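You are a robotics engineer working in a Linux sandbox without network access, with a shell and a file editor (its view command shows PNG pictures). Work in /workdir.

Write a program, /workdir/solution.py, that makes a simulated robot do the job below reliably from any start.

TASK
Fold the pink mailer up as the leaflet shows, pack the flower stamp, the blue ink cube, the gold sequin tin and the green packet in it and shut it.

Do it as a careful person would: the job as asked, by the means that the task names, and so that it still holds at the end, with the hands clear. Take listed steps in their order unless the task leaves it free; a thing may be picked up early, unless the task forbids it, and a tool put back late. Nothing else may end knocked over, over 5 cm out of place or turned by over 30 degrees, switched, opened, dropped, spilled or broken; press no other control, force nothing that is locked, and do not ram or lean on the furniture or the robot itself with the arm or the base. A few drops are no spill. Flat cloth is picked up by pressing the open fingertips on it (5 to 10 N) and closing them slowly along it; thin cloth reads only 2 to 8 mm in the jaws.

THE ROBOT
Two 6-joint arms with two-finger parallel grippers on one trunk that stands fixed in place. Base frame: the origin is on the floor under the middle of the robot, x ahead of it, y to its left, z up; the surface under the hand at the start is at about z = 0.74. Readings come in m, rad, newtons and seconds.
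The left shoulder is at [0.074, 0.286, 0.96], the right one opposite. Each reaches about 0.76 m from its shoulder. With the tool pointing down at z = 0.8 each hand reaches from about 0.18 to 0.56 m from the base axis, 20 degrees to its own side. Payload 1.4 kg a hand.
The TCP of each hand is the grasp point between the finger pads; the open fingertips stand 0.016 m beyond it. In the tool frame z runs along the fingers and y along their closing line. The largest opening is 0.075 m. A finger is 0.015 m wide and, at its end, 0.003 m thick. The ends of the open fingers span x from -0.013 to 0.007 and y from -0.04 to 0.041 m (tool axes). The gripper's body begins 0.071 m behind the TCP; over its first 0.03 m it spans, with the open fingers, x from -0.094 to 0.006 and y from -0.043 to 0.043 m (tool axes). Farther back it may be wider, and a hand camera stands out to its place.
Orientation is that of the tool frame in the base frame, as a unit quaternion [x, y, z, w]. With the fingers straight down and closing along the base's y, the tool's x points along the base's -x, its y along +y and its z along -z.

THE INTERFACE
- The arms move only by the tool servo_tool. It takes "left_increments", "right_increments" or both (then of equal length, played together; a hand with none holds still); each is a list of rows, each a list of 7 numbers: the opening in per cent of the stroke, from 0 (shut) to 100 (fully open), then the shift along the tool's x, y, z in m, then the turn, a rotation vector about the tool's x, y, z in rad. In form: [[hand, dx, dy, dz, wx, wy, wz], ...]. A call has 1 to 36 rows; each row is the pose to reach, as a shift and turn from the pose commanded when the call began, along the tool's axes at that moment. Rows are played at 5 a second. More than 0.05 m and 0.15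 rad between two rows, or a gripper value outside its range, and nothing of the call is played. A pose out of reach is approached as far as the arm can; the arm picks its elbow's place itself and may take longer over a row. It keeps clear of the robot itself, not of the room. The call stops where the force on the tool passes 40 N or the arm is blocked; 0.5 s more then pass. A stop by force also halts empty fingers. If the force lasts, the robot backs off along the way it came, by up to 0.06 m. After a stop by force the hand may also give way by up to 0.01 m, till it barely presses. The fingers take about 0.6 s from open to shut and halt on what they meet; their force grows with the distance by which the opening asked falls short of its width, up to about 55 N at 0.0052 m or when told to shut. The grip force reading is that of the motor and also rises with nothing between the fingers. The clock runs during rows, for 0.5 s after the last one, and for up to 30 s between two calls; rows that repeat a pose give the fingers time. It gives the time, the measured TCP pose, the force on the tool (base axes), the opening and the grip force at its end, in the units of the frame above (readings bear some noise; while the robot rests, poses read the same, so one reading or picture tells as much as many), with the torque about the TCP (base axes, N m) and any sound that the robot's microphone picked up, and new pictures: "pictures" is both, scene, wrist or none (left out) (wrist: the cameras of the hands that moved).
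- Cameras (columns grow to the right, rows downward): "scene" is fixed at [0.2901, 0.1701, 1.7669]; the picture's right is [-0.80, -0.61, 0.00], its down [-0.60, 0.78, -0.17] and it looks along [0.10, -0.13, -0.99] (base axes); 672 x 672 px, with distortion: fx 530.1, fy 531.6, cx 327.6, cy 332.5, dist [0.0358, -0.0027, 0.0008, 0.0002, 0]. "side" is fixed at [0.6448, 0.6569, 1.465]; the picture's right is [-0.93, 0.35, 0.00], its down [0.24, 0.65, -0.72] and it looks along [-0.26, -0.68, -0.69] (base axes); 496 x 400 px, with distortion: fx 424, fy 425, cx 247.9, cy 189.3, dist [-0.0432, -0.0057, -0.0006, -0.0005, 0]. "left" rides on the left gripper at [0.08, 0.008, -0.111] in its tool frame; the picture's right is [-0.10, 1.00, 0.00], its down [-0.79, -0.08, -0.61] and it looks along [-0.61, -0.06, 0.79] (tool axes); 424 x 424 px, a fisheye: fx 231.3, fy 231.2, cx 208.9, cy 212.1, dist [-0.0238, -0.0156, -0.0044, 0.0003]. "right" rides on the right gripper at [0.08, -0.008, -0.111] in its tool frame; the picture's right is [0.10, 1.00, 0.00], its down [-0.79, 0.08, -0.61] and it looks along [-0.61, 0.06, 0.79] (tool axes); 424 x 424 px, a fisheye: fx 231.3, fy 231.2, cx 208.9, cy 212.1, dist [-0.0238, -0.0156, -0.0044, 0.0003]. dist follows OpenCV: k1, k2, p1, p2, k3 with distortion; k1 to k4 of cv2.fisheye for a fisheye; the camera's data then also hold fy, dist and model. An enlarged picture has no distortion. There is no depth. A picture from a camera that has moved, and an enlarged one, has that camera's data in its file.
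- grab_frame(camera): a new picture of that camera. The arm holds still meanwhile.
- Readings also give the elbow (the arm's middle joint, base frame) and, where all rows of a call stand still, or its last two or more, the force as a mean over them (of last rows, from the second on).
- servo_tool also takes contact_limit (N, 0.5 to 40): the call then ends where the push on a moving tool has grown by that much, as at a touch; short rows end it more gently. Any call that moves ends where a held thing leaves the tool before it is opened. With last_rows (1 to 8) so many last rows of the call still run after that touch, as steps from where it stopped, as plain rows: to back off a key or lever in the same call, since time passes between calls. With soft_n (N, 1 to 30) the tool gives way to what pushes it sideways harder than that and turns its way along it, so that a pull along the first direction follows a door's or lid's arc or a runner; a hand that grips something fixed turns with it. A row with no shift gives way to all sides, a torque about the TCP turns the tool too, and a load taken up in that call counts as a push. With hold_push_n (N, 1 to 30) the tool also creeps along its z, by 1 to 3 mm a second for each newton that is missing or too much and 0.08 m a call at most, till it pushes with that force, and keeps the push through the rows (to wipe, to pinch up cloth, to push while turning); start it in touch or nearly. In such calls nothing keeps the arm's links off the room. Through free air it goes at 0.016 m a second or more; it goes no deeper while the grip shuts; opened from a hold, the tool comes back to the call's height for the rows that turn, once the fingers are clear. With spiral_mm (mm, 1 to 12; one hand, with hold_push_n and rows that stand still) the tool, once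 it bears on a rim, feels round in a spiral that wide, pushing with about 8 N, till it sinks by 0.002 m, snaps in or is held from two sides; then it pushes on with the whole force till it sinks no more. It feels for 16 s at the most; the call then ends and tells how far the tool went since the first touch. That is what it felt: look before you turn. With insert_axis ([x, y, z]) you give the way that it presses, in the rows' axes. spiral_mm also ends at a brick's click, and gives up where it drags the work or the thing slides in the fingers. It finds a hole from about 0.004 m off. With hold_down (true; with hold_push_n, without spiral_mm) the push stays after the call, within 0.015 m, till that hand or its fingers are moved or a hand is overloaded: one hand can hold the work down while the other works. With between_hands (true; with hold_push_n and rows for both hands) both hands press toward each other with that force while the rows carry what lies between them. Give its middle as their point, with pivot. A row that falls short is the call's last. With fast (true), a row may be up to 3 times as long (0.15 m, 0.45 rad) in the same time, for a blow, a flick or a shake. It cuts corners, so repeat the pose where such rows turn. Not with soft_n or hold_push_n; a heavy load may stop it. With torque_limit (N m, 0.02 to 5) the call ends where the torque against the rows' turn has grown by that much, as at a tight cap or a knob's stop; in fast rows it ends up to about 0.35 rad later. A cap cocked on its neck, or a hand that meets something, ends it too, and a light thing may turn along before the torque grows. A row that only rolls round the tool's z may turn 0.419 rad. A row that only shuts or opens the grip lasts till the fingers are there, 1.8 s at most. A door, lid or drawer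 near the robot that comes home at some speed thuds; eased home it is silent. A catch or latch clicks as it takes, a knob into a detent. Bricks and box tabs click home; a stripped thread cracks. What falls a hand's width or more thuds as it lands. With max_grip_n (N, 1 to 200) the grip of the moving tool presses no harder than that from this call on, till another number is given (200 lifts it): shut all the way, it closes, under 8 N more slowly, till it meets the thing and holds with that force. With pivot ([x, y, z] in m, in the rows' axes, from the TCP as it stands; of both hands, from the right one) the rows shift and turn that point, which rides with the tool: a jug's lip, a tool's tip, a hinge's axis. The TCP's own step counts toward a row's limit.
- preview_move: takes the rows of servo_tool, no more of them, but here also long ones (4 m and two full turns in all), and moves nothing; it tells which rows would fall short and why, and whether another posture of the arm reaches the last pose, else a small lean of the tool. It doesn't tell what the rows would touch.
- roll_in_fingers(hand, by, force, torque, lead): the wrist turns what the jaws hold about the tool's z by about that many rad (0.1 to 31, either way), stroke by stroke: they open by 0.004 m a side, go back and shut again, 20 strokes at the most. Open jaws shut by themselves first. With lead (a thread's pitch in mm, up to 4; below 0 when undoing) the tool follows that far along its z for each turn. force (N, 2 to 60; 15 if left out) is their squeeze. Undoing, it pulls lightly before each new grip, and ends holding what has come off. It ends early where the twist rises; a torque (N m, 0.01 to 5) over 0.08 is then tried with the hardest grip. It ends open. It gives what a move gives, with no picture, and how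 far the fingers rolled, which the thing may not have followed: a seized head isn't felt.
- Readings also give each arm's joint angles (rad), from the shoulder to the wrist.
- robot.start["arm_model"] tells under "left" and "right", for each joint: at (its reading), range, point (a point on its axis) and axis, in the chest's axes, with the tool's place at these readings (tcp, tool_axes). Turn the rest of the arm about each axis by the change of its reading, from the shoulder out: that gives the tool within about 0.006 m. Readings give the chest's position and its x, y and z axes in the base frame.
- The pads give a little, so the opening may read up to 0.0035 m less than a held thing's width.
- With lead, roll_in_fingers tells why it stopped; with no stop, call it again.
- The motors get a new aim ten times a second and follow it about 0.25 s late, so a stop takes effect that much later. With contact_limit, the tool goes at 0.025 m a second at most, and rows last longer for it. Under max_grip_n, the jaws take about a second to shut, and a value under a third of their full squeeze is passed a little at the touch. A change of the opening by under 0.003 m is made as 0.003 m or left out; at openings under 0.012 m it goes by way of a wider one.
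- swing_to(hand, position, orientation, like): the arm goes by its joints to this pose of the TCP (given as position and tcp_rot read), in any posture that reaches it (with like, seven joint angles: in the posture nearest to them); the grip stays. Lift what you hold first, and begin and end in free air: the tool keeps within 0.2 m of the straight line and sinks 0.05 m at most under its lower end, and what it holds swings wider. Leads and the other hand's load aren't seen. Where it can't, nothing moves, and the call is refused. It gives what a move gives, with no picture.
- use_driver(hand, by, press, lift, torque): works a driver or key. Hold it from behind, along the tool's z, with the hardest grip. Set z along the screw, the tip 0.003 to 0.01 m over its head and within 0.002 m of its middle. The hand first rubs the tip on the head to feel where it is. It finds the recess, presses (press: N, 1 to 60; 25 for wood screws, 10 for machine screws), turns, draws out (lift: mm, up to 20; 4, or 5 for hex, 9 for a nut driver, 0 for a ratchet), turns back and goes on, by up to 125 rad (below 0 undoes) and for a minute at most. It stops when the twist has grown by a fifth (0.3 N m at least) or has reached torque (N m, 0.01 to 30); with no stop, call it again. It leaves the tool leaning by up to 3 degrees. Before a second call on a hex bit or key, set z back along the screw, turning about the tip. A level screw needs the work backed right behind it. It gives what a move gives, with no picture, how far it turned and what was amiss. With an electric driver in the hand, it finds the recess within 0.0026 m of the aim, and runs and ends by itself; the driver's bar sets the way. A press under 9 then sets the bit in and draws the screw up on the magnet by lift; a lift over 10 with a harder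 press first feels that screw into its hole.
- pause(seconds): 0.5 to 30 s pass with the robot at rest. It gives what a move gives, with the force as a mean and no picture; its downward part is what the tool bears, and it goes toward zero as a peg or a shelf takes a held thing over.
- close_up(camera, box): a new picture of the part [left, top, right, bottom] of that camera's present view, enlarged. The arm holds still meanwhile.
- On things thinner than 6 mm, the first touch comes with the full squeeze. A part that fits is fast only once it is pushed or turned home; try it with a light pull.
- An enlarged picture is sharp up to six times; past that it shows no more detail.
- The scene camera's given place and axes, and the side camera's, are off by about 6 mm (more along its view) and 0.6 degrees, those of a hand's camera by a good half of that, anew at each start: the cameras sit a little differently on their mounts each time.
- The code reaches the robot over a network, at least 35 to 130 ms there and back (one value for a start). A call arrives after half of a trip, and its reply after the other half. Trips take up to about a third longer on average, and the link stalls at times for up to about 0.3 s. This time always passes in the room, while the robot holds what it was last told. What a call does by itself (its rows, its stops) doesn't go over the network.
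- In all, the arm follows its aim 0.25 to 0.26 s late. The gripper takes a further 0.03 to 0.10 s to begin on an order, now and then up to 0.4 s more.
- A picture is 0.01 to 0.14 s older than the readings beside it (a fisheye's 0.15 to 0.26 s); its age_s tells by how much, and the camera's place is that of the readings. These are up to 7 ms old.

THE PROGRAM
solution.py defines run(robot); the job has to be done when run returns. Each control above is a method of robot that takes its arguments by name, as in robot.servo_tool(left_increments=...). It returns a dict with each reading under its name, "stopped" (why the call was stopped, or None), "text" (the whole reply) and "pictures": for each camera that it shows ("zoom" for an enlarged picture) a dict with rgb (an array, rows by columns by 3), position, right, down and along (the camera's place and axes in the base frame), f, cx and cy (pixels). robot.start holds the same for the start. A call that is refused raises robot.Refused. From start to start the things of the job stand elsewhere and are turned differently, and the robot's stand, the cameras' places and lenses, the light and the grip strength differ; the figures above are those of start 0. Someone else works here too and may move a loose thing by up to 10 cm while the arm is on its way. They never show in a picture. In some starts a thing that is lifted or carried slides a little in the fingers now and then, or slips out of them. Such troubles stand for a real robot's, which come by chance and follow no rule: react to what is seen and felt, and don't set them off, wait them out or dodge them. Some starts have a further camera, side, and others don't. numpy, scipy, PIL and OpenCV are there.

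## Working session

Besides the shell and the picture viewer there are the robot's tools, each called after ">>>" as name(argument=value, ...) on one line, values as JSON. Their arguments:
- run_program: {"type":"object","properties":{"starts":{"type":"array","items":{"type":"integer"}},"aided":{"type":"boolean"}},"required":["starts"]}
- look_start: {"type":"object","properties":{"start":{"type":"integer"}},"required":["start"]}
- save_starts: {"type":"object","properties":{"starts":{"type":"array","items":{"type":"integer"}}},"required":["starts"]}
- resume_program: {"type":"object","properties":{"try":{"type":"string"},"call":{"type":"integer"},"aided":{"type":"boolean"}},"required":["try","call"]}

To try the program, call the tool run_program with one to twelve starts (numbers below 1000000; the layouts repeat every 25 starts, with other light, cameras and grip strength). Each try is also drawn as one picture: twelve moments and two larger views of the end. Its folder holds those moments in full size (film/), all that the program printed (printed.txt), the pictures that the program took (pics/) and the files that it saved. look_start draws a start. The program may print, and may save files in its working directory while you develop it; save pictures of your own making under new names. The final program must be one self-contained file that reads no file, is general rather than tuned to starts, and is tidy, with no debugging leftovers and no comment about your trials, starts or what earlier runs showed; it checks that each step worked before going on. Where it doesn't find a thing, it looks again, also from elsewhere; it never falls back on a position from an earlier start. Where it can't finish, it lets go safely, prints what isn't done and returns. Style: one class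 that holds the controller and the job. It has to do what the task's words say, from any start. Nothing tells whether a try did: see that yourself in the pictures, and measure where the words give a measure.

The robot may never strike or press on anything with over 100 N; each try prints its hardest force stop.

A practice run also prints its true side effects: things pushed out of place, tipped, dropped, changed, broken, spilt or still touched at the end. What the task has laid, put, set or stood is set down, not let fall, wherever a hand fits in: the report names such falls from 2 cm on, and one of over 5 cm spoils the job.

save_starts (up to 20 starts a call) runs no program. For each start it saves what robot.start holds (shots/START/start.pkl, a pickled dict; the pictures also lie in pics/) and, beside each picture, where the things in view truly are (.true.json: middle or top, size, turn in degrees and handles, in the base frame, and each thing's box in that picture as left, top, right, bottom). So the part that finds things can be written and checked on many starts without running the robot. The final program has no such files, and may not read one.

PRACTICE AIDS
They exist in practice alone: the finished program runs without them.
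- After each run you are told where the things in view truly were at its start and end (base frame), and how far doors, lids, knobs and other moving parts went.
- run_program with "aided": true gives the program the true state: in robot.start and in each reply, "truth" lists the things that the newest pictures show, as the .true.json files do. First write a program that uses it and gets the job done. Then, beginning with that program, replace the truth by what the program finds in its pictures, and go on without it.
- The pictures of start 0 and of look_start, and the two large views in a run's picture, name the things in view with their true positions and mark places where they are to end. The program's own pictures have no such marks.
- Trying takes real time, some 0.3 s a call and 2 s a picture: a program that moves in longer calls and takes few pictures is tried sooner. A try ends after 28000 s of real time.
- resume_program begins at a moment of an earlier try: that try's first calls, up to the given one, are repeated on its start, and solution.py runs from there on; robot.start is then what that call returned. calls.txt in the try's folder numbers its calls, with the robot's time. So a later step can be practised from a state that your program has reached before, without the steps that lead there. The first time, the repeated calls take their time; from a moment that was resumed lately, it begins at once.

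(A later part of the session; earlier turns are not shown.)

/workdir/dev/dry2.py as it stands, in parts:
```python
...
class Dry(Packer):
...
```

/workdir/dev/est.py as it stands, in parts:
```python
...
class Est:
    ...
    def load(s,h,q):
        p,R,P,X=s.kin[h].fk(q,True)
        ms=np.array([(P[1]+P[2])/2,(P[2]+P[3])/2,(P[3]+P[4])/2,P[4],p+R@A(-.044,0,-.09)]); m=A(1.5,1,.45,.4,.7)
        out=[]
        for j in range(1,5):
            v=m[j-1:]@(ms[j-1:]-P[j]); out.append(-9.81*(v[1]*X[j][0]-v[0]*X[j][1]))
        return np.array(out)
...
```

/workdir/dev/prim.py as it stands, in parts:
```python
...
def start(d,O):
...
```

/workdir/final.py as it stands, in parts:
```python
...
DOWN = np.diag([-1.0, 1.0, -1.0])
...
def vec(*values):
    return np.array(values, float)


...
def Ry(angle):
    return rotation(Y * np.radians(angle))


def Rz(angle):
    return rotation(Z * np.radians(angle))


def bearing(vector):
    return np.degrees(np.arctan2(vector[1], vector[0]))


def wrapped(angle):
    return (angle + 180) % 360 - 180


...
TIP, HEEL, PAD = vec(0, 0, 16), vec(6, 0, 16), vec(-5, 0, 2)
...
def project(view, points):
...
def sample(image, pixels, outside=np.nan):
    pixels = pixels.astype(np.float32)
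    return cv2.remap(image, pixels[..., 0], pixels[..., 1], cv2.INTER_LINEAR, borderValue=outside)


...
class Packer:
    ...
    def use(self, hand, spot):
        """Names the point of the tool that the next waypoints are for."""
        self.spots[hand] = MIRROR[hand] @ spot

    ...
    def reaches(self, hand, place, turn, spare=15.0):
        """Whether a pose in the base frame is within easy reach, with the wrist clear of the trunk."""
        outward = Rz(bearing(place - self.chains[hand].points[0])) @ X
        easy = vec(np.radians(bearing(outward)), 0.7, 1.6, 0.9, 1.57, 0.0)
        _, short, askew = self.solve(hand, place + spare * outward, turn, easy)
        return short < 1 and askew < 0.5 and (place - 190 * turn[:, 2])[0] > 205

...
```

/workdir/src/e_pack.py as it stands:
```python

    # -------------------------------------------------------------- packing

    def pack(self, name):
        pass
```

View /workdir/v/a.png

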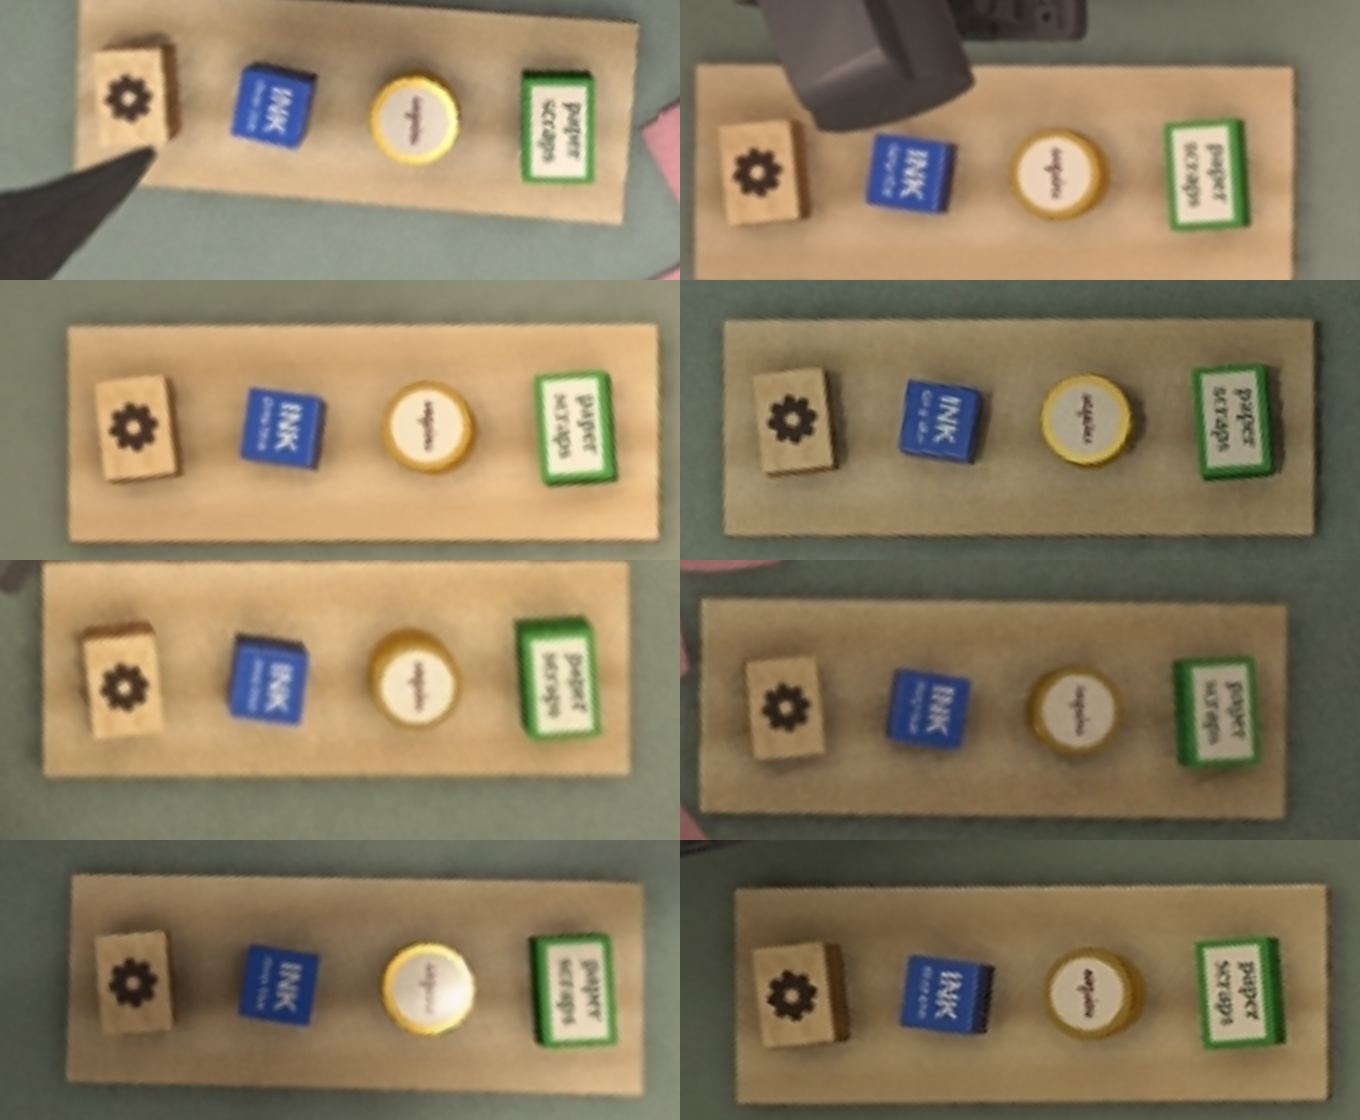

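```bash
cd /workdir; cat > dev/g1.py <<'E'
exec(open('/workdir/dev/dry2.py').read().split("if __name__")[0])
import json,glob
N=['flower stamp','blue ink cube','gold sequin tin','green packet']
def truth(k): return {a['name']:a for f in glob.glob(f'/workdir/shots/{k}/**/*.true.json',recursive=True) for a in json.load(open(f))['things']}
if __name__=='__main__':
  d=Dry(); d.use('right',TIP)
  for k in range(25):
    T=truth(k); out=[]
    for n in N:
        if n not in T: out.append('?'); continue
        c=1000*np.array(T[n]['centre']); c[2]=752; res=[]
        yaws=T[n]['yaw']+90*np.arange(4) if 'tin' not in n else [bearing(c-vec(60,-300,0))]
        for y in yaws:
            for p in range(0,60,4):
                if d.reaches('right',c,Rz(y)@Ry(-p)@DOWN,5): res.append((p,int(wrapped(y)))); break
        out.append(f'({c[0]:.0f},{c[1]:.0f}) '+','.join(f'{p}@{y}' for p,y in sorted(res)[:2]))
    print(k,' | '.join(out))
E
python3 dev/g1.py
```

```text
0 (435,-310) 0@-49,0@41 | (393,-250) 0@-63,0@27 | (350,-189) 0@20 | (308,-130) 0@-51,0@39
1 (449,-343) 0@-112,0@-22 | (385,-309) 0@-36,0@54 | (320,-274) 0@5 | (255,-239) 0@-24,0@66
2 (366,-232) 0@-55,0@35 | (430,-197) 0@-69,0@21 | (495,-161) 0@17 | (559,-126) 0@123,12@33
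3 (371,-163) 0@-94,0@-4 | (442,-176) 0@-18,0@72 | (515,-190) 0@13 | (587,-203) 16@-6,20@84
4 (313,-145) 0@-92,0@-2 | (385,-155) 0@-16,0@74 | (458,-165) 0@18 | (531,-175) 0@-94,0@86
5 (503,-335) 0@-82,0@8 | (502,-262) 0@-96,0@-6 | (500,-188) 0@14 | (498,-115) 0@-84,0@6
6 (378,-246) 0@-36,0@54 | (433,-294) 0@-50,0@40 | (488,-343) 0@-5 | (543,-392) 0@-128,0@52
7 (481,-457) 0@-84,0@6 | (480,-384) 0@-98,0@-8 | (480,-310) 0@-1 | (479,-237) 0@-86,0@4
8 (613,-247) 20@-15,36@75 | (545,-220) 0@61,4@-29 | (476,-193) 0@14 | (408,-166) 0@-17,0@73
9 (409,-306) 0@-50,0@40 | (469,-265) 0@-64,0@26 | (531,-223) 0@9 | (591,-183) 16@38,20@-52
10 (561,-329) 0@-85,0@95 | (563,-256) 0@-99,0@81 | (564,-182) 12@13 | (566,-109) 16@3,24@93
11 (663,39)  | (641,-31) 48@65,56@-25 | (620,-102) 28@19 | (598,-171) 20@-13,28@77
12 (395,-292) 0@-95,0@-5 | (467,-305) 0@-109,0@-19 | (540,-319) 0@-2 | (611,-332) 16@-7
13 (475,-234) 0@-86,0@4 | (402,-231) 0@-100,0@-10 | (328,-229) 0@14 | (255,-226) 0@-88,0@2
14 (564,-272) 0@-98,0@82 | (493,-255) 0@-112,0@-22 | (421,-237) 0@9 | (350,-220) 0@-100,0@-10
15 (652,-231) 28@17 | (581,-245) 0@-87,8@93 | (508,-259) 0@5 | (436,-273) 0@-75,0@15
16 (539,-148) 4@-19,4@71 | (570,-82) 20@57,24@-33 | (602,-15) 32@27 | (633,51) 56@69
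17 (643,-295) 24@1 | (571,-289) 0@-103,0@77 | (497,-283) 0@2 | (424,-277) 0@-91,0@-1
18 (485,-135) 0@-50,0@40 | (526,-195) 0@-64,0@26 | (568,-256) 8@4 | (609,-316) 20@-52,20@38
19 (436,-150) 0@-47,0@43 | (480,-209) 0@-61,0@29 | (525,-268) 0@3 | (569,-326) 8@-49,8@41
20 (416,-323) 0@-50,0@40 | (376,-262) 0@-64,0@26 | (335,-201) 0@19 | (294,-140) 0@-52,0@38
21 (259,-343) 0@-101,0@-11 | (280,-273) 0@-115,0@-25 | (302,-202) 0@22 | (323,-132) 0@-13,0@77
22 (436,-400) 0@-96,0@-6 | (451,-329) 0@-110,0@-20 | (466,-256) 0@6 | (481,-185) 0@-98,0@-8
23 (494,-229) 0@-76,0@14 | (422,-239) 0@-90,0@0 | (348,-249) 0@10 | (276,-259) 0@-78,0@12
24 (379,-304) 0@-47,0@43 | (437,-261) 0@-61,0@29 | (497,-217) 0@10 | (555,-173) 0@131,4@-49
```

```bash
cd /workdir; cat > dev/g2.py <<'E'
exec(open('/workdir/dev/g1.py').read().split("if __name__=='__main__':\n  d=")[0])
np.set_printoptions(precision=2)
u,w=np.meshgrid(np.arange(-40,41.),np.arange(-40,41.),indexing='ij'); r=np.hypot(u,w); au,aw=abs(u),abs(w)
Zs={N[0]:{'flower':(r>4)&(r<9),'wood':(r>15)&(au<21)&(aw<14)},N[1]:{'blue':(au<14)&(aw<14)},N[2]:{'gold':(r>19.5)&(r<22),'label':r<14},N[3]:{'green':(au<26)&(aw<17)&((au>24)|(aw>15)),'label2':(au<19)&(aw<11),'board':(au>36)&(aw<10)}}
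D=collections.defaultdict(list)
for k in range(25):
    st=pickle.load(open(f'/workdir/shots/{k}/start.pkl','rb')); T=truth(k)
    p=st['pictures']['scene']; v=dict(p,place=1000*np.array(p['position']),axes=np.c_[p['right'],p['down'],p['along']])
    sc={a['name']:a for f in glob.glob(f'/workdir/shots/{k}/**/*scene.true.json',recursive=True) for a in json.load(open(f))['things']}
    L=np.log(p['rgb'].astype(np.float32)+8)
    for n in N:
        if n not in sc: continue
        c=1000*np.array(sc[n]['centre']); b=sc[n]['box']; off=vec(b[0]+b[2],b[1]+b[3])/2-project(v,c)[0]
        P=np.stack([u,w,0*u],-1)@Rz(sc[n]['yaw']).T+vec(c[0],c[1],766)
        I=sample(L,project(v,P).reshape(*u.shape,2)+off,0)
        for z,m in Zs[n].items():
            q=np.median(I[m],0); D[z].append((q[0]-q[1],q[2]-q[1],q.mean()-I.mean()))
for z,a in D.items(): print(z,len(a),*np.percentile(a,[10,50,90],axis=0).T)
print(b,off)
E
python3 dev/g2.py
```

```text
Traceback (most recent call last):
  File "/workdir/dev/g2.py", line 13, in <module>
    c=1000*np.array(sc[n]['centre']); b=sc[n]['box']; off=vec(b[0]+b[2],b[1]+b[3])/2-project(v,c)[0]
                                        ~~~~~^^^^^^^
KeyError: 'box'
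```

```bash
cd /workdir; ls; wc -l src/*.py dev/harness.py; cat build.sh
```

```text
__pycache__
build.sh
dev
final.py
last.sh
mk.sh
mk4.sh
mk5.sh
mo.py
pics
runs
shots
solution.py
src
start0
v
  355 src/a_base.py
    5 src/a_goods.py
  201 src/b_control.py
  218 src/c_vision.py
  475 src/d_fold.py
    5 src/e_pack.py
  163 src/f_shut.py
   78 dev/harness.py
 1500 total
#!/bin/bash
# build.sh            -> final program
# build.sh dev CFG    -> with harness
cd /workdir; cat src/a_base.py src/a_goods.py src/b_control.py src/c_vision.py src/d_fold.py src/e_pack.py src/f_shut.py > final.py
cp final.py solution.py
if [ "$1" = dev ]; then cat dev/harness.py >> solution.py; echo "CFG.update($2)" >> solution.py; fi
python3 -m py_compile solution.py
```

```bash
cd /workdir; cat src/a_base.py src/a_goods.py src/b_control.py
```

```text
"""Folds the pink mailer up, packs the four goods in it and shuts it.

Lengths are in mm, forces in N and angles in degrees (joints and the state
estimate are in radians). The mailer's frame has its origin on the table under
the middle of its base, x toward the lid and y to the left. Waypoints in that
frame are written for the left hand and are mirrored for the right one.
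"""
import itertools
import re
from types import SimpleNamespace

import cv2
import numpy as np
from scipy.spatial.transform import Rotation

TABLE = 740.0
X, Y, Z = np.eye(3)
NONE = np.zeros(3)
DOWN = np.diag([-1.0, 1.0, -1.0])
HANDS = ("left", "right")
OTHER = {"left": "right", "right": "left"}
MIRROR = {"left": np.eye(3), "right": np.diag([1.0, -1.0, 1.0])}


# ---------------------------------------------------------------- geometry

def vec(*values):
    return np.array(values, float)


def rotation(vector):
    return cv2.Rodrigues(np.asarray(vector, float))[0]


def rotvec(matrix):
    return Rotation.from_matrix(matrix).as_rotvec()


def Rx(angle):
    return rotation(X * np.radians(angle))


def Ry(angle):
    return rotation(Y * np.radians(angle))


def Rz(angle):
    return rotation(Z * np.radians(angle))


def bearing(vector):
    return np.degrees(np.arctan2(vector[1], vector[0]))


def wrapped(angle):
    return (angle + 180) % 360 - 180


def sweep(first, last, pitch):
    """Values from first to last, no more than pitch apart."""
    return np.linspace(first, last, int(np.ceil(abs(last - first) / pitch)) + 1)


def arc(hinge, flat, angle, radius, behind=0.0):
    """A point on, or behind, a flap that lay along flat and has risen by angle."""
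    c, s = np.cos(np.radians(angle)), np.sin(np.radians(angle))
    return hinge + radius * (flat * c + Z * s) + behind * (flat * s - Z * c)


def at(tip=None, turn=None, gap=None, push=None):
    """A waypoint: place, turn from fingers-down, opening and force. None keeps the last."""
    return tuple(None if part is None else np.asarray(part, float) for part in (tip, turn, gap, push))


def table_pose(x, y, heading):
    return vec(x, y, TABLE), Rz(heading)


# -------------------------------------------------------------- the mailer

def blank_panels():
    """Each panel of the die-cut blank with its parent, hinge and outline."""
    def flipped(points):
        return [(x, -y) for x, y in points][::-1]

    notch = [(-124.3 + 11 * np.cos(a), 11 * np.sin(a)) for a in np.radians(sweep(90, -90, 30))]
    corner = [(277.5 + 22 * np.sin(a), 60.2 + 22 * np.cos(a)) for a in np.radians(sweep(90, 0, 22.5))]
    halves = {
        "base": (None, 0.0, 1, [(61.5, 98.2), (-61.5, 98.2)]),
        "front": ("base", -61.5, 1, [(-61.5, 94.8), (-124.3, 94.8)] + notch[:4]),
        "back": ("base", 61.5, -1, [(124.7, 94.8), (61.5, 94.8)]),
        "lid": ("back", 124.7, -1, [(243.8, 87.4), (124.7, 87.4)]),
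        "tuck": ("lid", 243.8, -1, corner[::-1] + [(243.8, 82.2)]),
    }
    sides = {
        "front_ear": ("front", [(-122, 94.8), (-64.3, 94.8), (-64.3, 148), (-68, 152), (-106, 152), (-120, 127)]),
        "back_ear": ("back", [(64.3, 94.8), (122, 94.8), (120, 127), (106, 152), (68, 152), (64.3, 148)]),
        "outer": ("base", [(-61.5, 98.2), (61.5, 98.2), (62.8, 105), (62.8, 161.3), (-62.8, 161.3), (-62.8, 105)]),
        "top": ("outer", [(-58.7, 161.3), (58.7, 161.3), (58.4, 168.1), (-58.4, 168.1)]),
        "inner": ("top", [(-58.4, 168.1), (58.4, 168.1), (55.8, 228.5), (44.5, 228.5), (42.5, 231.5), (22.5, 231.5),
                          (20.5, 228.5), (-20.5, 228.5), (-22.5, 231.5), (-42.5, 231.5), (-44.5, 228.5),
                          (-55.8, 228.5)]),
        "wing": ("lid", [(127, 87.4), (236, 87.4), (217.5, 140.5), (177, 140.5), (163, 132.5), (151, 124),
                         (139, 112.5), (132, 104), (128, 96)]),
    }
    panels = {name: panel(parent, vec(x, 0, 1.5), sign * Y, half + flipped(half))
              for name, (parent, x, sign, half) in halves.items()}
    for hand, sign in zip(HANDS, (1, -1)):
        for name, (parent, points) in sides.items():
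            panels[f"{hand}_{name}"] = panel(f"{hand}_{parent}" if parent in sides else parent,
                                             vec(0, sign * points[0][1], 1.5), sign * X,
                                             points if sign > 0 else flipped(points))
    return panels


def panel(parent, hinge, axis, points):
    """A panel, with points along its rim and the outward direction at each."""
    corners = np.c_[np.array(points, float), np.full(len(points), 1.5)]
    rim, outward, outline = [], [], []
    for a, b in zip(corners, np.roll(corners, -1, 0)):
        length = np.linalg.norm(b - a)
        if length > 0.1:
            count = max(1, round(length / 4))
            rim += [a + (b - a) * (i + 0.5) / count for i in range(count)]
            outward += [np.cross(b - a, Z) / length] * count
            outline += [a + (b - a) * t for t in sweep(0, 1, 15 / length)[:-1]]
    return SimpleNamespace(parent=parent, hinge=hinge, axis=axis, rim=np.array(rim),
                           outward=np.array(outward), outline=np.array(outline))


PANELS = blank_panels()
HINGES = list(PANELS)[1:]
SLOTS = [panel(None, NONE, X, [(x - 12.5, y - 2.2), (x - 12.5, y + 2.2), (x + 12.5, y + 2.2), (x + 12.5, y - 2.2)])
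         for x in (-32.5, 32.5) for y in (-91.4, 91.4)]
FRONT_HINGE, BACK_HINGE = PANELS["front"].hinge, PANELS["back"].hinge
SIDE_HINGE, WING_HINGE = PANELS["left_outer"].hinge, PANELS["left_wing"].hinge


def hangs_on(name, hinge):
    return name is not None and (name == hinge or hangs_on(PANELS[name].parent, hinge))


def panel_pose(name, **angles):
    """The turn and shift that take a panel from the flat blank to its folded place."""
    flap = PANELS[name]
    if flap.parent is None:
        return np.eye(3), NONE
    turn, shift = panel_pose(flap.parent, **angles)
    fold = rotation(flap.axis * np.radians(angles.get(name, 0.0)))
    return turn @ fold, turn @ (flap.hinge - fold @ flap.hinge) + shift


def on_panel(name, point, **angles):
    turn, shift = panel_pose(name, **angles)
    return turn @ point + shift


# ---------------------------------------------------------------- the arms

FULL_GAP = 75.0
TIP, HEEL, PAD = vec(0, 0, 16), vec(6, 0, 16), vec(-5, 0, 2)
JOINT_STIFFNESS = vec(180, 280, 110, 11.5, 14, 9) * 1000
LINK_MASSES = vec(1.5, 1.0, 0.45, 0.4, 0.7)
MOVING_JOINTS = [0, 1, 3, 4, 5, 6]


def arm_chain(model, chest):
    def joints(key):
        return np.array(model[key], float)[MOVING_JOINTS]

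    axes = joints("axis")
    return SimpleNamespace(at=joints("at"), range=joints("range"), points=1000 * (joints("point") + chest),
                           axes=axes / np.linalg.norm(axes, axis=1)[:, None],
                           tcp=1000 * (np.array(model["tcp"]) + chest),
                           turn=Rotation.from_matrix(np.array(model["tool_axes"]).T).as_matrix())


def forward(chain, joints):
    """The tool's place and turn, and a point and the axis of each joint."""
    turn, shift, points, axes = np.eye(3), NONE, [], []
    for point, axis, change in zip(chain.points, chain.axes, joints - chain.at):
        points.append(turn @ point + shift)
        axes.append(turn @ axis)
        step = rotation(axis * change)
        shift = shift + turn @ (point - step @ point)
        turn = turn @ step
    return turn @ chain.tcp + shift, turn @ chain.turn, np.array(points), np.array(axes)


def inverse(chain, place, turn, joints, sag, spot):
    """Joints that bring a spot of the tool to a pose, and what is missed. The turn gives way first."""
    low, high = chain.range[:, 0] + 0.03, chain.range[:, 1] - 0.03
    low[2] = 0.55
    low, high = low + sag, high + sag
    for weight in (200.0, 15.0):
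        for _ in range(25):
            tcp, now, points, axes = forward(chain, joints)
            here = tcp + now @ spot
            error = np.r_[place - here, weight * cv2.Rodrigues(turn @ now.T)[0].ravel()]
            if np.linalg.norm(error) < 0.1:
                return joints, 0.0, 0.0
            jacobian = np.c_[np.cross(axes, here - points), weight * axes].T
            free = np.ones(6, bool)
            for _ in range(3):
                used = jacobian * free
                change = np.linalg.solve(used.T @ used + 2.5e-4 * weight ** 2 * np.eye(6), used.T @ error)
                stuck = ((joints <= low) & (change < 0)) | ((joints >= high) & (change > 0))
                if not (stuck & free).any():
                    break
                free &= ~stuck
            joints = np.clip(joints + change * min(1, 0.3 / (abs(change).max() + 1e-12)), low, high)
            if abs(change).max() < 1e-3:
                break
    return joints, np.linalg.norm(error[:3]), np.degrees(np.linalg.norm(error[3:]) / weight)


def weight_torques(chain, joints):
    """What the arm's own weight asks of joints two to five, in N m."""
    tcp, turn, points, axes = forward(chain, joints)
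    middles = np.vstack([(points[1:4] + points[2:5]) / 2, points[4], tcp + turn @ vec(-44, 0, -90)])
    levers = [LINK_MASSES[j - 1:] @ (middles[j - 1:] - points[j]) for j in range(1, 5)]
    return -0.00981 * np.cross(axes[1:5], levers)[:, 2]


def pad_corner(turn, side, gap):
    """The lowest corner of the fingertip that stands on the given side."""
    tool = turn @ DOWN
    return vec(6 if tool[2, 0] < 0 else -4.9, np.sign(tool[:, 1] @ side) * gap / 2, 16)


# ------------------------------------------------------------ the estimate

# Per arm: shift and turn of its mount, joint offsets, sag, shift and turn of its camera.
ARM_STATE = {"left": 0, "right": 21}
SCENE_STATE, BOX_STATE = 42, 48
HINGE_STATE = {name: 54 + i for i, name in enumerate(HINGES)}
STATE_SIZE = 54 + len(HINGES)


def first_estimate():
    state = np.zeros(STATE_SIZE)
    for first in ARM_STATE.values():
        state[first + 11:first + 15] = 0.0005, 0.0018, 0.008, 0.012
    state[BOX_STATE + 2] = TABLE
    arm = np.r_[8, 8, 4, np.radians([0.3, 0.6, 1, 1, 1, 2.5, 2.5, 2.5]), 0.001, 0.0015, 0.005, 0.008,
                4, 4, 4, np.radians([0.3] * 3)]
    spread = np.r_[arm, arm, 6, 6, 9, np.radians([0.6] * 3), 100, 100, 0.1, 1e-4, 1e-4, 0.3, [1e-3] * len(HINGES)]
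    return state, np.diag(spread ** 2)


def robust_step(jacobian, misses, weight, scale, prior, pull):
    """One Gauss-Newton step with Cauchy weights; gives the step and the information after it."""
    step = np.zeros(jacobian.shape[1])
    for _ in range(5):
        weights = weight / (scale ** 2 + (misses - jacobian @ step) ** 2)
        information = jacobian.T @ (jacobian * weights[:, None]) + prior
        step = np.linalg.solve(information, jacobian.T @ (weights * misses) - prior @ pull)
    return step, information


# ---------------------------------------------------------------- pictures

def project(view, points):
    x, y, z = ((np.reshape(points, (-1, 3)) - view["place"]) @ view["axes"]).T
    dist = view.get("dist")
    if view.get("model") == "fisheye":
        radius = np.hypot(x, y) + 1e-12
        angle = np.minimum(np.arctan2(radius, z), 1.35)
        scale = angle * np.polyval([*dist[::-1], 1], angle ** 2) / radius
        x, y = x * scale, y * scale
    else:
        x, y = x / np.maximum(z, 5), y / np.maximum(z, 5)
        if dist is not None:
            r2 = x * x + y * y
            scale = np.polyval([dist[4], dist[1], dist[0], 1], r2)
            x, y = (x * scale + 2 * dist[2] * x * y + dist[3] * (r2 + 2 * x * x),
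                    y * scale + 2 * dist[3] * x * y + dist[2] * (r2 + 2 * y * y))
    return np.c_[view["f"] * x + view["cx"], view.get("fy", view["f"]) * y + view["cy"]]


def sample(image, pixels, outside=np.nan):
    pixels = pixels.astype(np.float32)
    return cv2.remap(image, pixels[..., 0], pixels[..., 1], cv2.INTER_LINEAR, borderValue=outside)


def from_above(view, image, xs, ys, height, outside=0.0):
    """An image laid out on a level grid, rows along x and columns along y."""
    grid = np.stack(np.meshgrid(xs, ys, [height], indexing="ij"), -1)
    return sample(image, project(view, grid).reshape(len(xs), len(ys), 2), outside)


def fill(mask, pixels, value=1):
    cv2.fillPoly(mask, [np.round(np.clip(pixels, -3e3, 3e3) * 8).astype(np.int32)], value, cv2.LINE_8, 3)


def image_normals(view, points, along):
    """The pixels of points on an edge, and the edge's normal there."""
    pixels = project(view, points)
    tangent = project(view, points + along) - pixels
    return pixels, tangent[:, ::-1] * vec(1, -1) / (np.linalg.norm(tangent, axis=1)[:, None] + 1e-9)


def finger_edges(gap):
    """Points on the outline of the fingertips, the way each edge runs, and which finger it is of."""
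    edges = [((6, 0, 16), (-4.9, 0, 16), 4), ((-4.9, 0, 16), (-16, 0, 4), 8), ((-16, 0, 4), (-26.6, 0, -13), 12),
             ((6, 2.9, 16), (6, 0, 16), 3), ((6, 7.66, -10.9), (6, 2.9, 16), 12),
             ((6, 15.6, -30), (6, 7.66, -10.9), 12)]
    points = np.vstack([a + np.outer(np.linspace(0.15, 0.85, n), np.subtract(b, a)) for a, b, n in edges])
    along = np.vstack([np.tile(np.subtract(b, a) / 100, (n, 1)) for a, b, n in edges])
    points, flip = points + Y * gap / 2, MIRROR["right"]
    return np.r_[points, points @ flip], np.r_[along, along @ flip], np.repeat([1, -1], len(points))


def silhouette(view, poses):
    """The mask of the posed panels in a view."""
    mask = np.zeros(view["pink"].shape, np.uint8)
    for name, (turn, shift) in poses.items():
        outline = PANELS[name].outline @ turn.T + shift
        for face in (-1.5, 0, 1.5):
            fill(mask, project(view, outline + face * turn[:, 2]))
        if name == "base":
            for slot in SLOTS:
                fill(mask, project(view, slot.outline @ turn.T + shift), 0)
    return mask


def silhouette_edges(view, poses):
    """Rim points that stand against the background: place, pixel, outward normal and panel."""
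    parts = []
    for name, flap in [*PANELS.items(), *(("base", slot) for slot in SLOTS)]:
        turn, shift = poses[name]
        rim, outward, face = flap.rim @ turn.T + shift, flap.outward @ turn.T, 1.5 * turn[:, 2]
        middle, normals = image_normals(view, rim, np.cross(turn[:, 2], outward))
        normals *= np.where(((project(view, rim + outward) - middle) * normals).sum(1) < 0, -1, 1)[:, None]
        rim = rim + np.where(((project(view, rim + face) - middle) * normals).sum(1) < 0, -1, 1)[:, None] * face
        parts.append((rim, project(view, rim), normals, np.full(len(rim), name)))
    rim, pixels, normals, names = map(np.concatenate, zip(*parts))
    rays = rim - view["place"]
    beside = sample(silhouette(view, poses).astype(np.float32), pixels[:, None] + vec(1.8, 2.8)[:, None] * normals[:, None])
    keep = (rays @ view["axes"][:, 2] > 0.45 * np.linalg.norm(rays, axis=1)) & (beside.max(1) < 0.5)
    return rim[keep], pixels[keep], normals[keep], names[keep]


def pink_edges(view, pixels, normals, reach):
    """How far along each normal the pink ends, and whether it was seen to end against no hand."""
    offsets = np.arange(-reach - 2, reach + 2.01, 0.5)
    grid = pixels[:, None] + offsets[:, None] * normals[:, None]
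    pink, light = sample(view["pink"], grid), sample(view["light"], grid)
    drop = np.nan_to_num(pink[:, :-4] - pink[:, 4:])
    drop[light[:, 4:] < 0.4 * light[:, :-4]] = 0
    offsets = offsets[2:-2]
    best = np.clip((drop * np.exp(-0.5 * (offsets / reach / 1.5) ** 2)).argmax(1), 1, len(offsets) - 2)
    before, peak, after = (drop[np.arange(len(best)), best + k] for k in (-1, 0, 1))
    fraction = np.clip(0.5 * (before - after) / np.minimum(before - 2 * peak + after, -1e-9), -1, 1)
    return offsets[best] + 0.5 * fraction, peak > 0.05


# --------------------------------------------------------------- the goods

GOODS = {}


class Packer:
    """Drives the two arms, keeps an estimate of them and of the mailer, and does the job."""

    def __init__(self, robot):
        self.robot = robot
        self.reading = dict(robot.start)
        chest = np.array(robot.start["chest position"])
        self.chains = {hand: arm_chain(robot.start["arm_model"][hand], chest) for hand in HANDS}
        self.state, self.covariance = first_estimate()
        self.joints, self.sent, self.pushes, self.astray = {}, {}, {}, set()
        self.gaps = {hand: FULL_GAP for hand in HANDS}
        self.spots = {hand: TIP for hand in HANDS}
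        self.lose_command()
        self.clicks = 0
        self.room = None
        self.places = {}

    # ------------------------------------------------------------ readings

    def call(self, name, **arguments):
        try:
            reply = getattr(self.robot, name)(**arguments)
        except self.robot.Refused as refusal:
            raise RuntimeError(f"{name} was refused: {refusal}") from refusal
        self.reading.update(reply)
        self.clicks += str(reply.get("heard")).count("click")
        return reply

    def read_joints(self, hand):
        return np.array(self.reading[f"{hand}_joint angles"], float)[MOVING_JOINTS]

    def read_pose(self, hand):
        return (1000 * np.array(self.reading[f"{hand}_position"]),
                Rotation.from_quat(self.reading[f"{hand}_tcp_rot"]).as_matrix())

    def gap(self, hand):
        return 1000 * self.reading[f"{hand}_finger_gap"]

    def borne(self, hand):
        """The upward force on a hand."""
        return self.reading[f"{hand}_contact_force"][2]

    # ----------------------------------------- where the hands truly stand

    def sag(self, hand, torques, state):
        arm = state[ARM_STATE[hand]:]
        return np.r_[0, arm[6:11]] + np.r_[0, arm[11:15] * torques, 0]

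    def tool_pose(self, hand, joints, state=None, torques=None):
        """The true pose of a tool whose motors read these joints."""
        state = self.state if state is None else state
        chain, arm = self.chains[hand], state[ARM_STATE[hand]:]
        torques = weight_torques(chain, joints) if torques is None else torques
        tcp, turn = forward(chain, joints + self.sag(hand, torques, state))[:2]
        mount = rotation(arm[3:6])
        return mount @ (tcp - chain.points[0]) + chain.points[0] + arm[:3], mount @ turn

    def solve(self, hand, place, turn, joints):
        """Motor angles that truly bring the hand's spot to a pose, and what is missed."""
        chain, arm = self.chains[hand], self.state[ARM_STATE[hand]:]
        back = rotation(arm[3:6]).T
        sag = self.sag(hand, weight_torques(chain, joints), self.state)
        place = back @ (place - chain.points[0] - arm[:3]) + chain.points[0]
        joints, short, askew = inverse(chain, place, back @ turn, joints + sag, sag, self.spots[hand])
        return joints - self.sag(hand, weight_torques(chain, joints - sag), self.state), short, askew

    def aim(self, hand):
        tcp, turn = self.tool_pose(hand, self.joints[hand])
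        return tcp + turn @ self.spots[hand], turn

    def spot(self, hand):
        tcp, turn = self.tool_pose(hand, self.read_joints(hand))
        return tcp + turn @ self.spots[hand], turn

    def use(self, hand, spot):
        """Names the point of the tool that the next waypoints are for."""
        self.spots[hand] = MIRROR[hand] @ spot

    def local(self, hand, point):
        origin, axes = self.box_pose()
        return (point - origin) @ axes @ MIRROR[hand]

    def in_base(self, hand, waypoint, pose=None):
        origin, axes = pose or self.box_pose()
        axes = axes @ MIRROR[hand]
        tip, turn, gap, push = waypoint
        return at(None if tip is None else origin + axes @ tip,
                  None if turn is None else axes @ turn @ MIRROR[hand] @ DOWN,
                  gap, None if push is None else axes @ push)

    def reaches(self, hand, place, turn, spare=15.0):
        """Whether a pose in the base frame is within easy reach, with the wrist clear of the trunk."""
        outward = Rz(bearing(place - self.chains[hand].points[0])) @ X
        easy = vec(np.radians(bearing(outward)), 0.7, 1.6, 0.9, 1.57, 0.0)
        _, short, askew = self.solve(hand, place + spare * outward, turn, easy)
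        return short < 1 and askew < 0.5 and (place - 190 * turn[:, 2])[0] > 205

    def posture(self, hand, tips, turns):
        """The first of some turns with which the hand reaches all the tips."""
        for turn in turns:
            if all(self.reaches(hand, *self.in_base(hand, at(tip, turn))[:2]) for tip in tips):
                return turn
        raise RuntimeError(f"the {hand} hand does not reach the mailer")

    # -------------------------------------------------------------- moving

    def lose_command(self):
        """Goes on from the readings where the commanded pose is not known."""
        for hand in HANDS:
            self.joints[hand], self.sent[hand] = self.read_joints(hand), self.read_pose(hand)
            self.pushes[hand] = NONE
            self.astray.add(hand)

    def regain_command(self, hand):
        """Makes the commanded pose known again. The hand must be in free air."""
        if hand in self.astray:
            tcp, turn = forward(self.chains[hand], self.joints[hand])[:2]
            self.call("swing_to", hand=hand, position=(tcp / 1000).tolist(),
                      orientation=Rotation.from_matrix(turn).as_quat().tolist())
            self.sent[hand] = tcp, turn
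            self.astray.discard(hand)

    def interpolate(self, ways, step, swing):
        """Cuts the hands' ways into rows; the hands pass their waypoints together."""
        now = {hand: (*self.aim(hand), self.gaps[hand], self.pushes[hand]) for hand in ways}
        rows = {hand: [] for hand in ways}
        for waypoints in itertools.zip_longest(*ways.values(), fillvalue=at()):
            goals = {hand: [old if new is None else new for old, new in zip(now[hand], waypoint)]
                     for hand, waypoint in zip(ways, waypoints)}
            changes = {hand: (goal[0] - now[hand][0], rotvec(now[hand][1].T @ goal[1]),
                              goal[2] - now[hand][2], goal[3] - now[hand][3]) for hand, goal in goals.items()}
            count = max(1, *(int(np.ceil(np.linalg.norm(part) / most - 1e-6)) for change in changes.values()
                             for part, most in zip(change, (step, np.radians(swing), FULL_GAP, 4.0))))
            for hand, (shift, twist, opening, force) in changes.items():
                tip, turn, gap, push = now[hand]
                rows[hand] += [(tip + t * shift, turn @ rotation(t * twist), gap + t * opening, push + t * force)
                               for t in np.arange(1, count + 1) / count]
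            now = goals
        return rows

    def commands(self, hand, rows):
        """The pose to command for each row: the soft joints are led by what its force takes."""
        chain, joints, poses = self.chains[hand], self.joints[hand], []
        for tip, turn, gap, push in rows:
            joints, short, askew = self.solve(hand, tip, turn, joints)
            if short > 4 or askew > 25:
                raise RuntimeError(f"a place is out of the {hand} hand's reach")
            tcp, tool, points, axes = forward(chain, joints)
            lead = np.cross(axes, tcp + tool @ self.spots[hand] - points) @ push / JOINT_STIFFNESS
            poses.append((*forward(chain, joints + lead)[:2], float(gap)))
        return poses, joints

    def play(self, poses, options):
        """Sends poses to the robot, with rows put in between where two lie far apart."""
        rows, last = {hand: [] for hand in poses}, dict(self.sent)
        for row in zip(*poses.values()):
            changes = {hand: (tcp - last[hand][0], rotvec(last[hand][1].T @ turn), gap)
                       for hand, (tcp, turn, gap) in zip(poses, row)}
            count = 1 + max(int(max(np.linalg.norm(shift) / 49, np.linalg.norm(twist) / 0.148))
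                            for shift, twist, _ in changes.values())
            for hand, (shift, twist, gap) in changes.items():
                tcp, turn = last[hand]
                rows[hand] += [(tcp + t * shift, turn @ rotation(t * twist), gap) for t in np.arange(1, count + 1) / count]
                last[hand] = rows[hand][-1][:2]
        for first in range(0, len(next(iter(rows.values()))), 36):
            increments = {}
            for hand in rows:
                origin, axes = self.sent[hand]
                increments[f"{hand}_increments"] = [
                    np.r_[np.clip(100 * gap / FULL_GAP, 0, 100), (tcp - origin) @ axes / 1000, rotvec(axes.T @ turn)].tolist()
                    for tcp, turn, gap in rows[hand][first:first + 36]]
            reply = self.call("servo_tool", **increments, **options)
            if reply["stopped"] and "left the tool" in reply["stopped"]:
                done = first + int(re.search(r"row (\d+)", reply["stopped"]).group(1)) - 1
                self.astray.update(rows)
                self.sent.update({hand: self.read_pose(hand) for hand in rows})
                return self.play({hand: rows[hand][done:] for hand in rows}, options)
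            if reply["stopped"] or "out of reach" in reply["text"]:
                self.lose_command()
                raise RuntimeError(reply["stopped"] or "a pose was out of reach")
            self.sent.update({hand: rows[hand][first:first + 36][-1][:2] for hand in rows})

    def travel(self, ways, step=25.0, swing=6.3, dwell=0, grip=None):
        """Moves hands through waypoints in the base frame."""
        rows = self.interpolate(ways, step, swing)
        plans = {hand: self.commands(hand, rows[hand]) for hand in rows}
        for hand in rows:
            self.joints[hand], self.gaps[hand], self.pushes[hand] = plans[hand][1], *rows[hand][-1][2:]
        self.play({hand: poses + poses[-1:] * dwell for hand, (poses, _) in plans.items()},
                  {} if grip is None else {"max_grip_n": grip})

    def together(self, ways, **options):
        self.travel({hand: [self.in_base(hand, waypoint) for waypoint in way] for hand, way in ways.items()}, **options)

    def go(self, hand, *way, **options):
        self.together({hand: way}, **options)

    def wait(self, seconds):
        self.call("pause", seconds=seconds)
```

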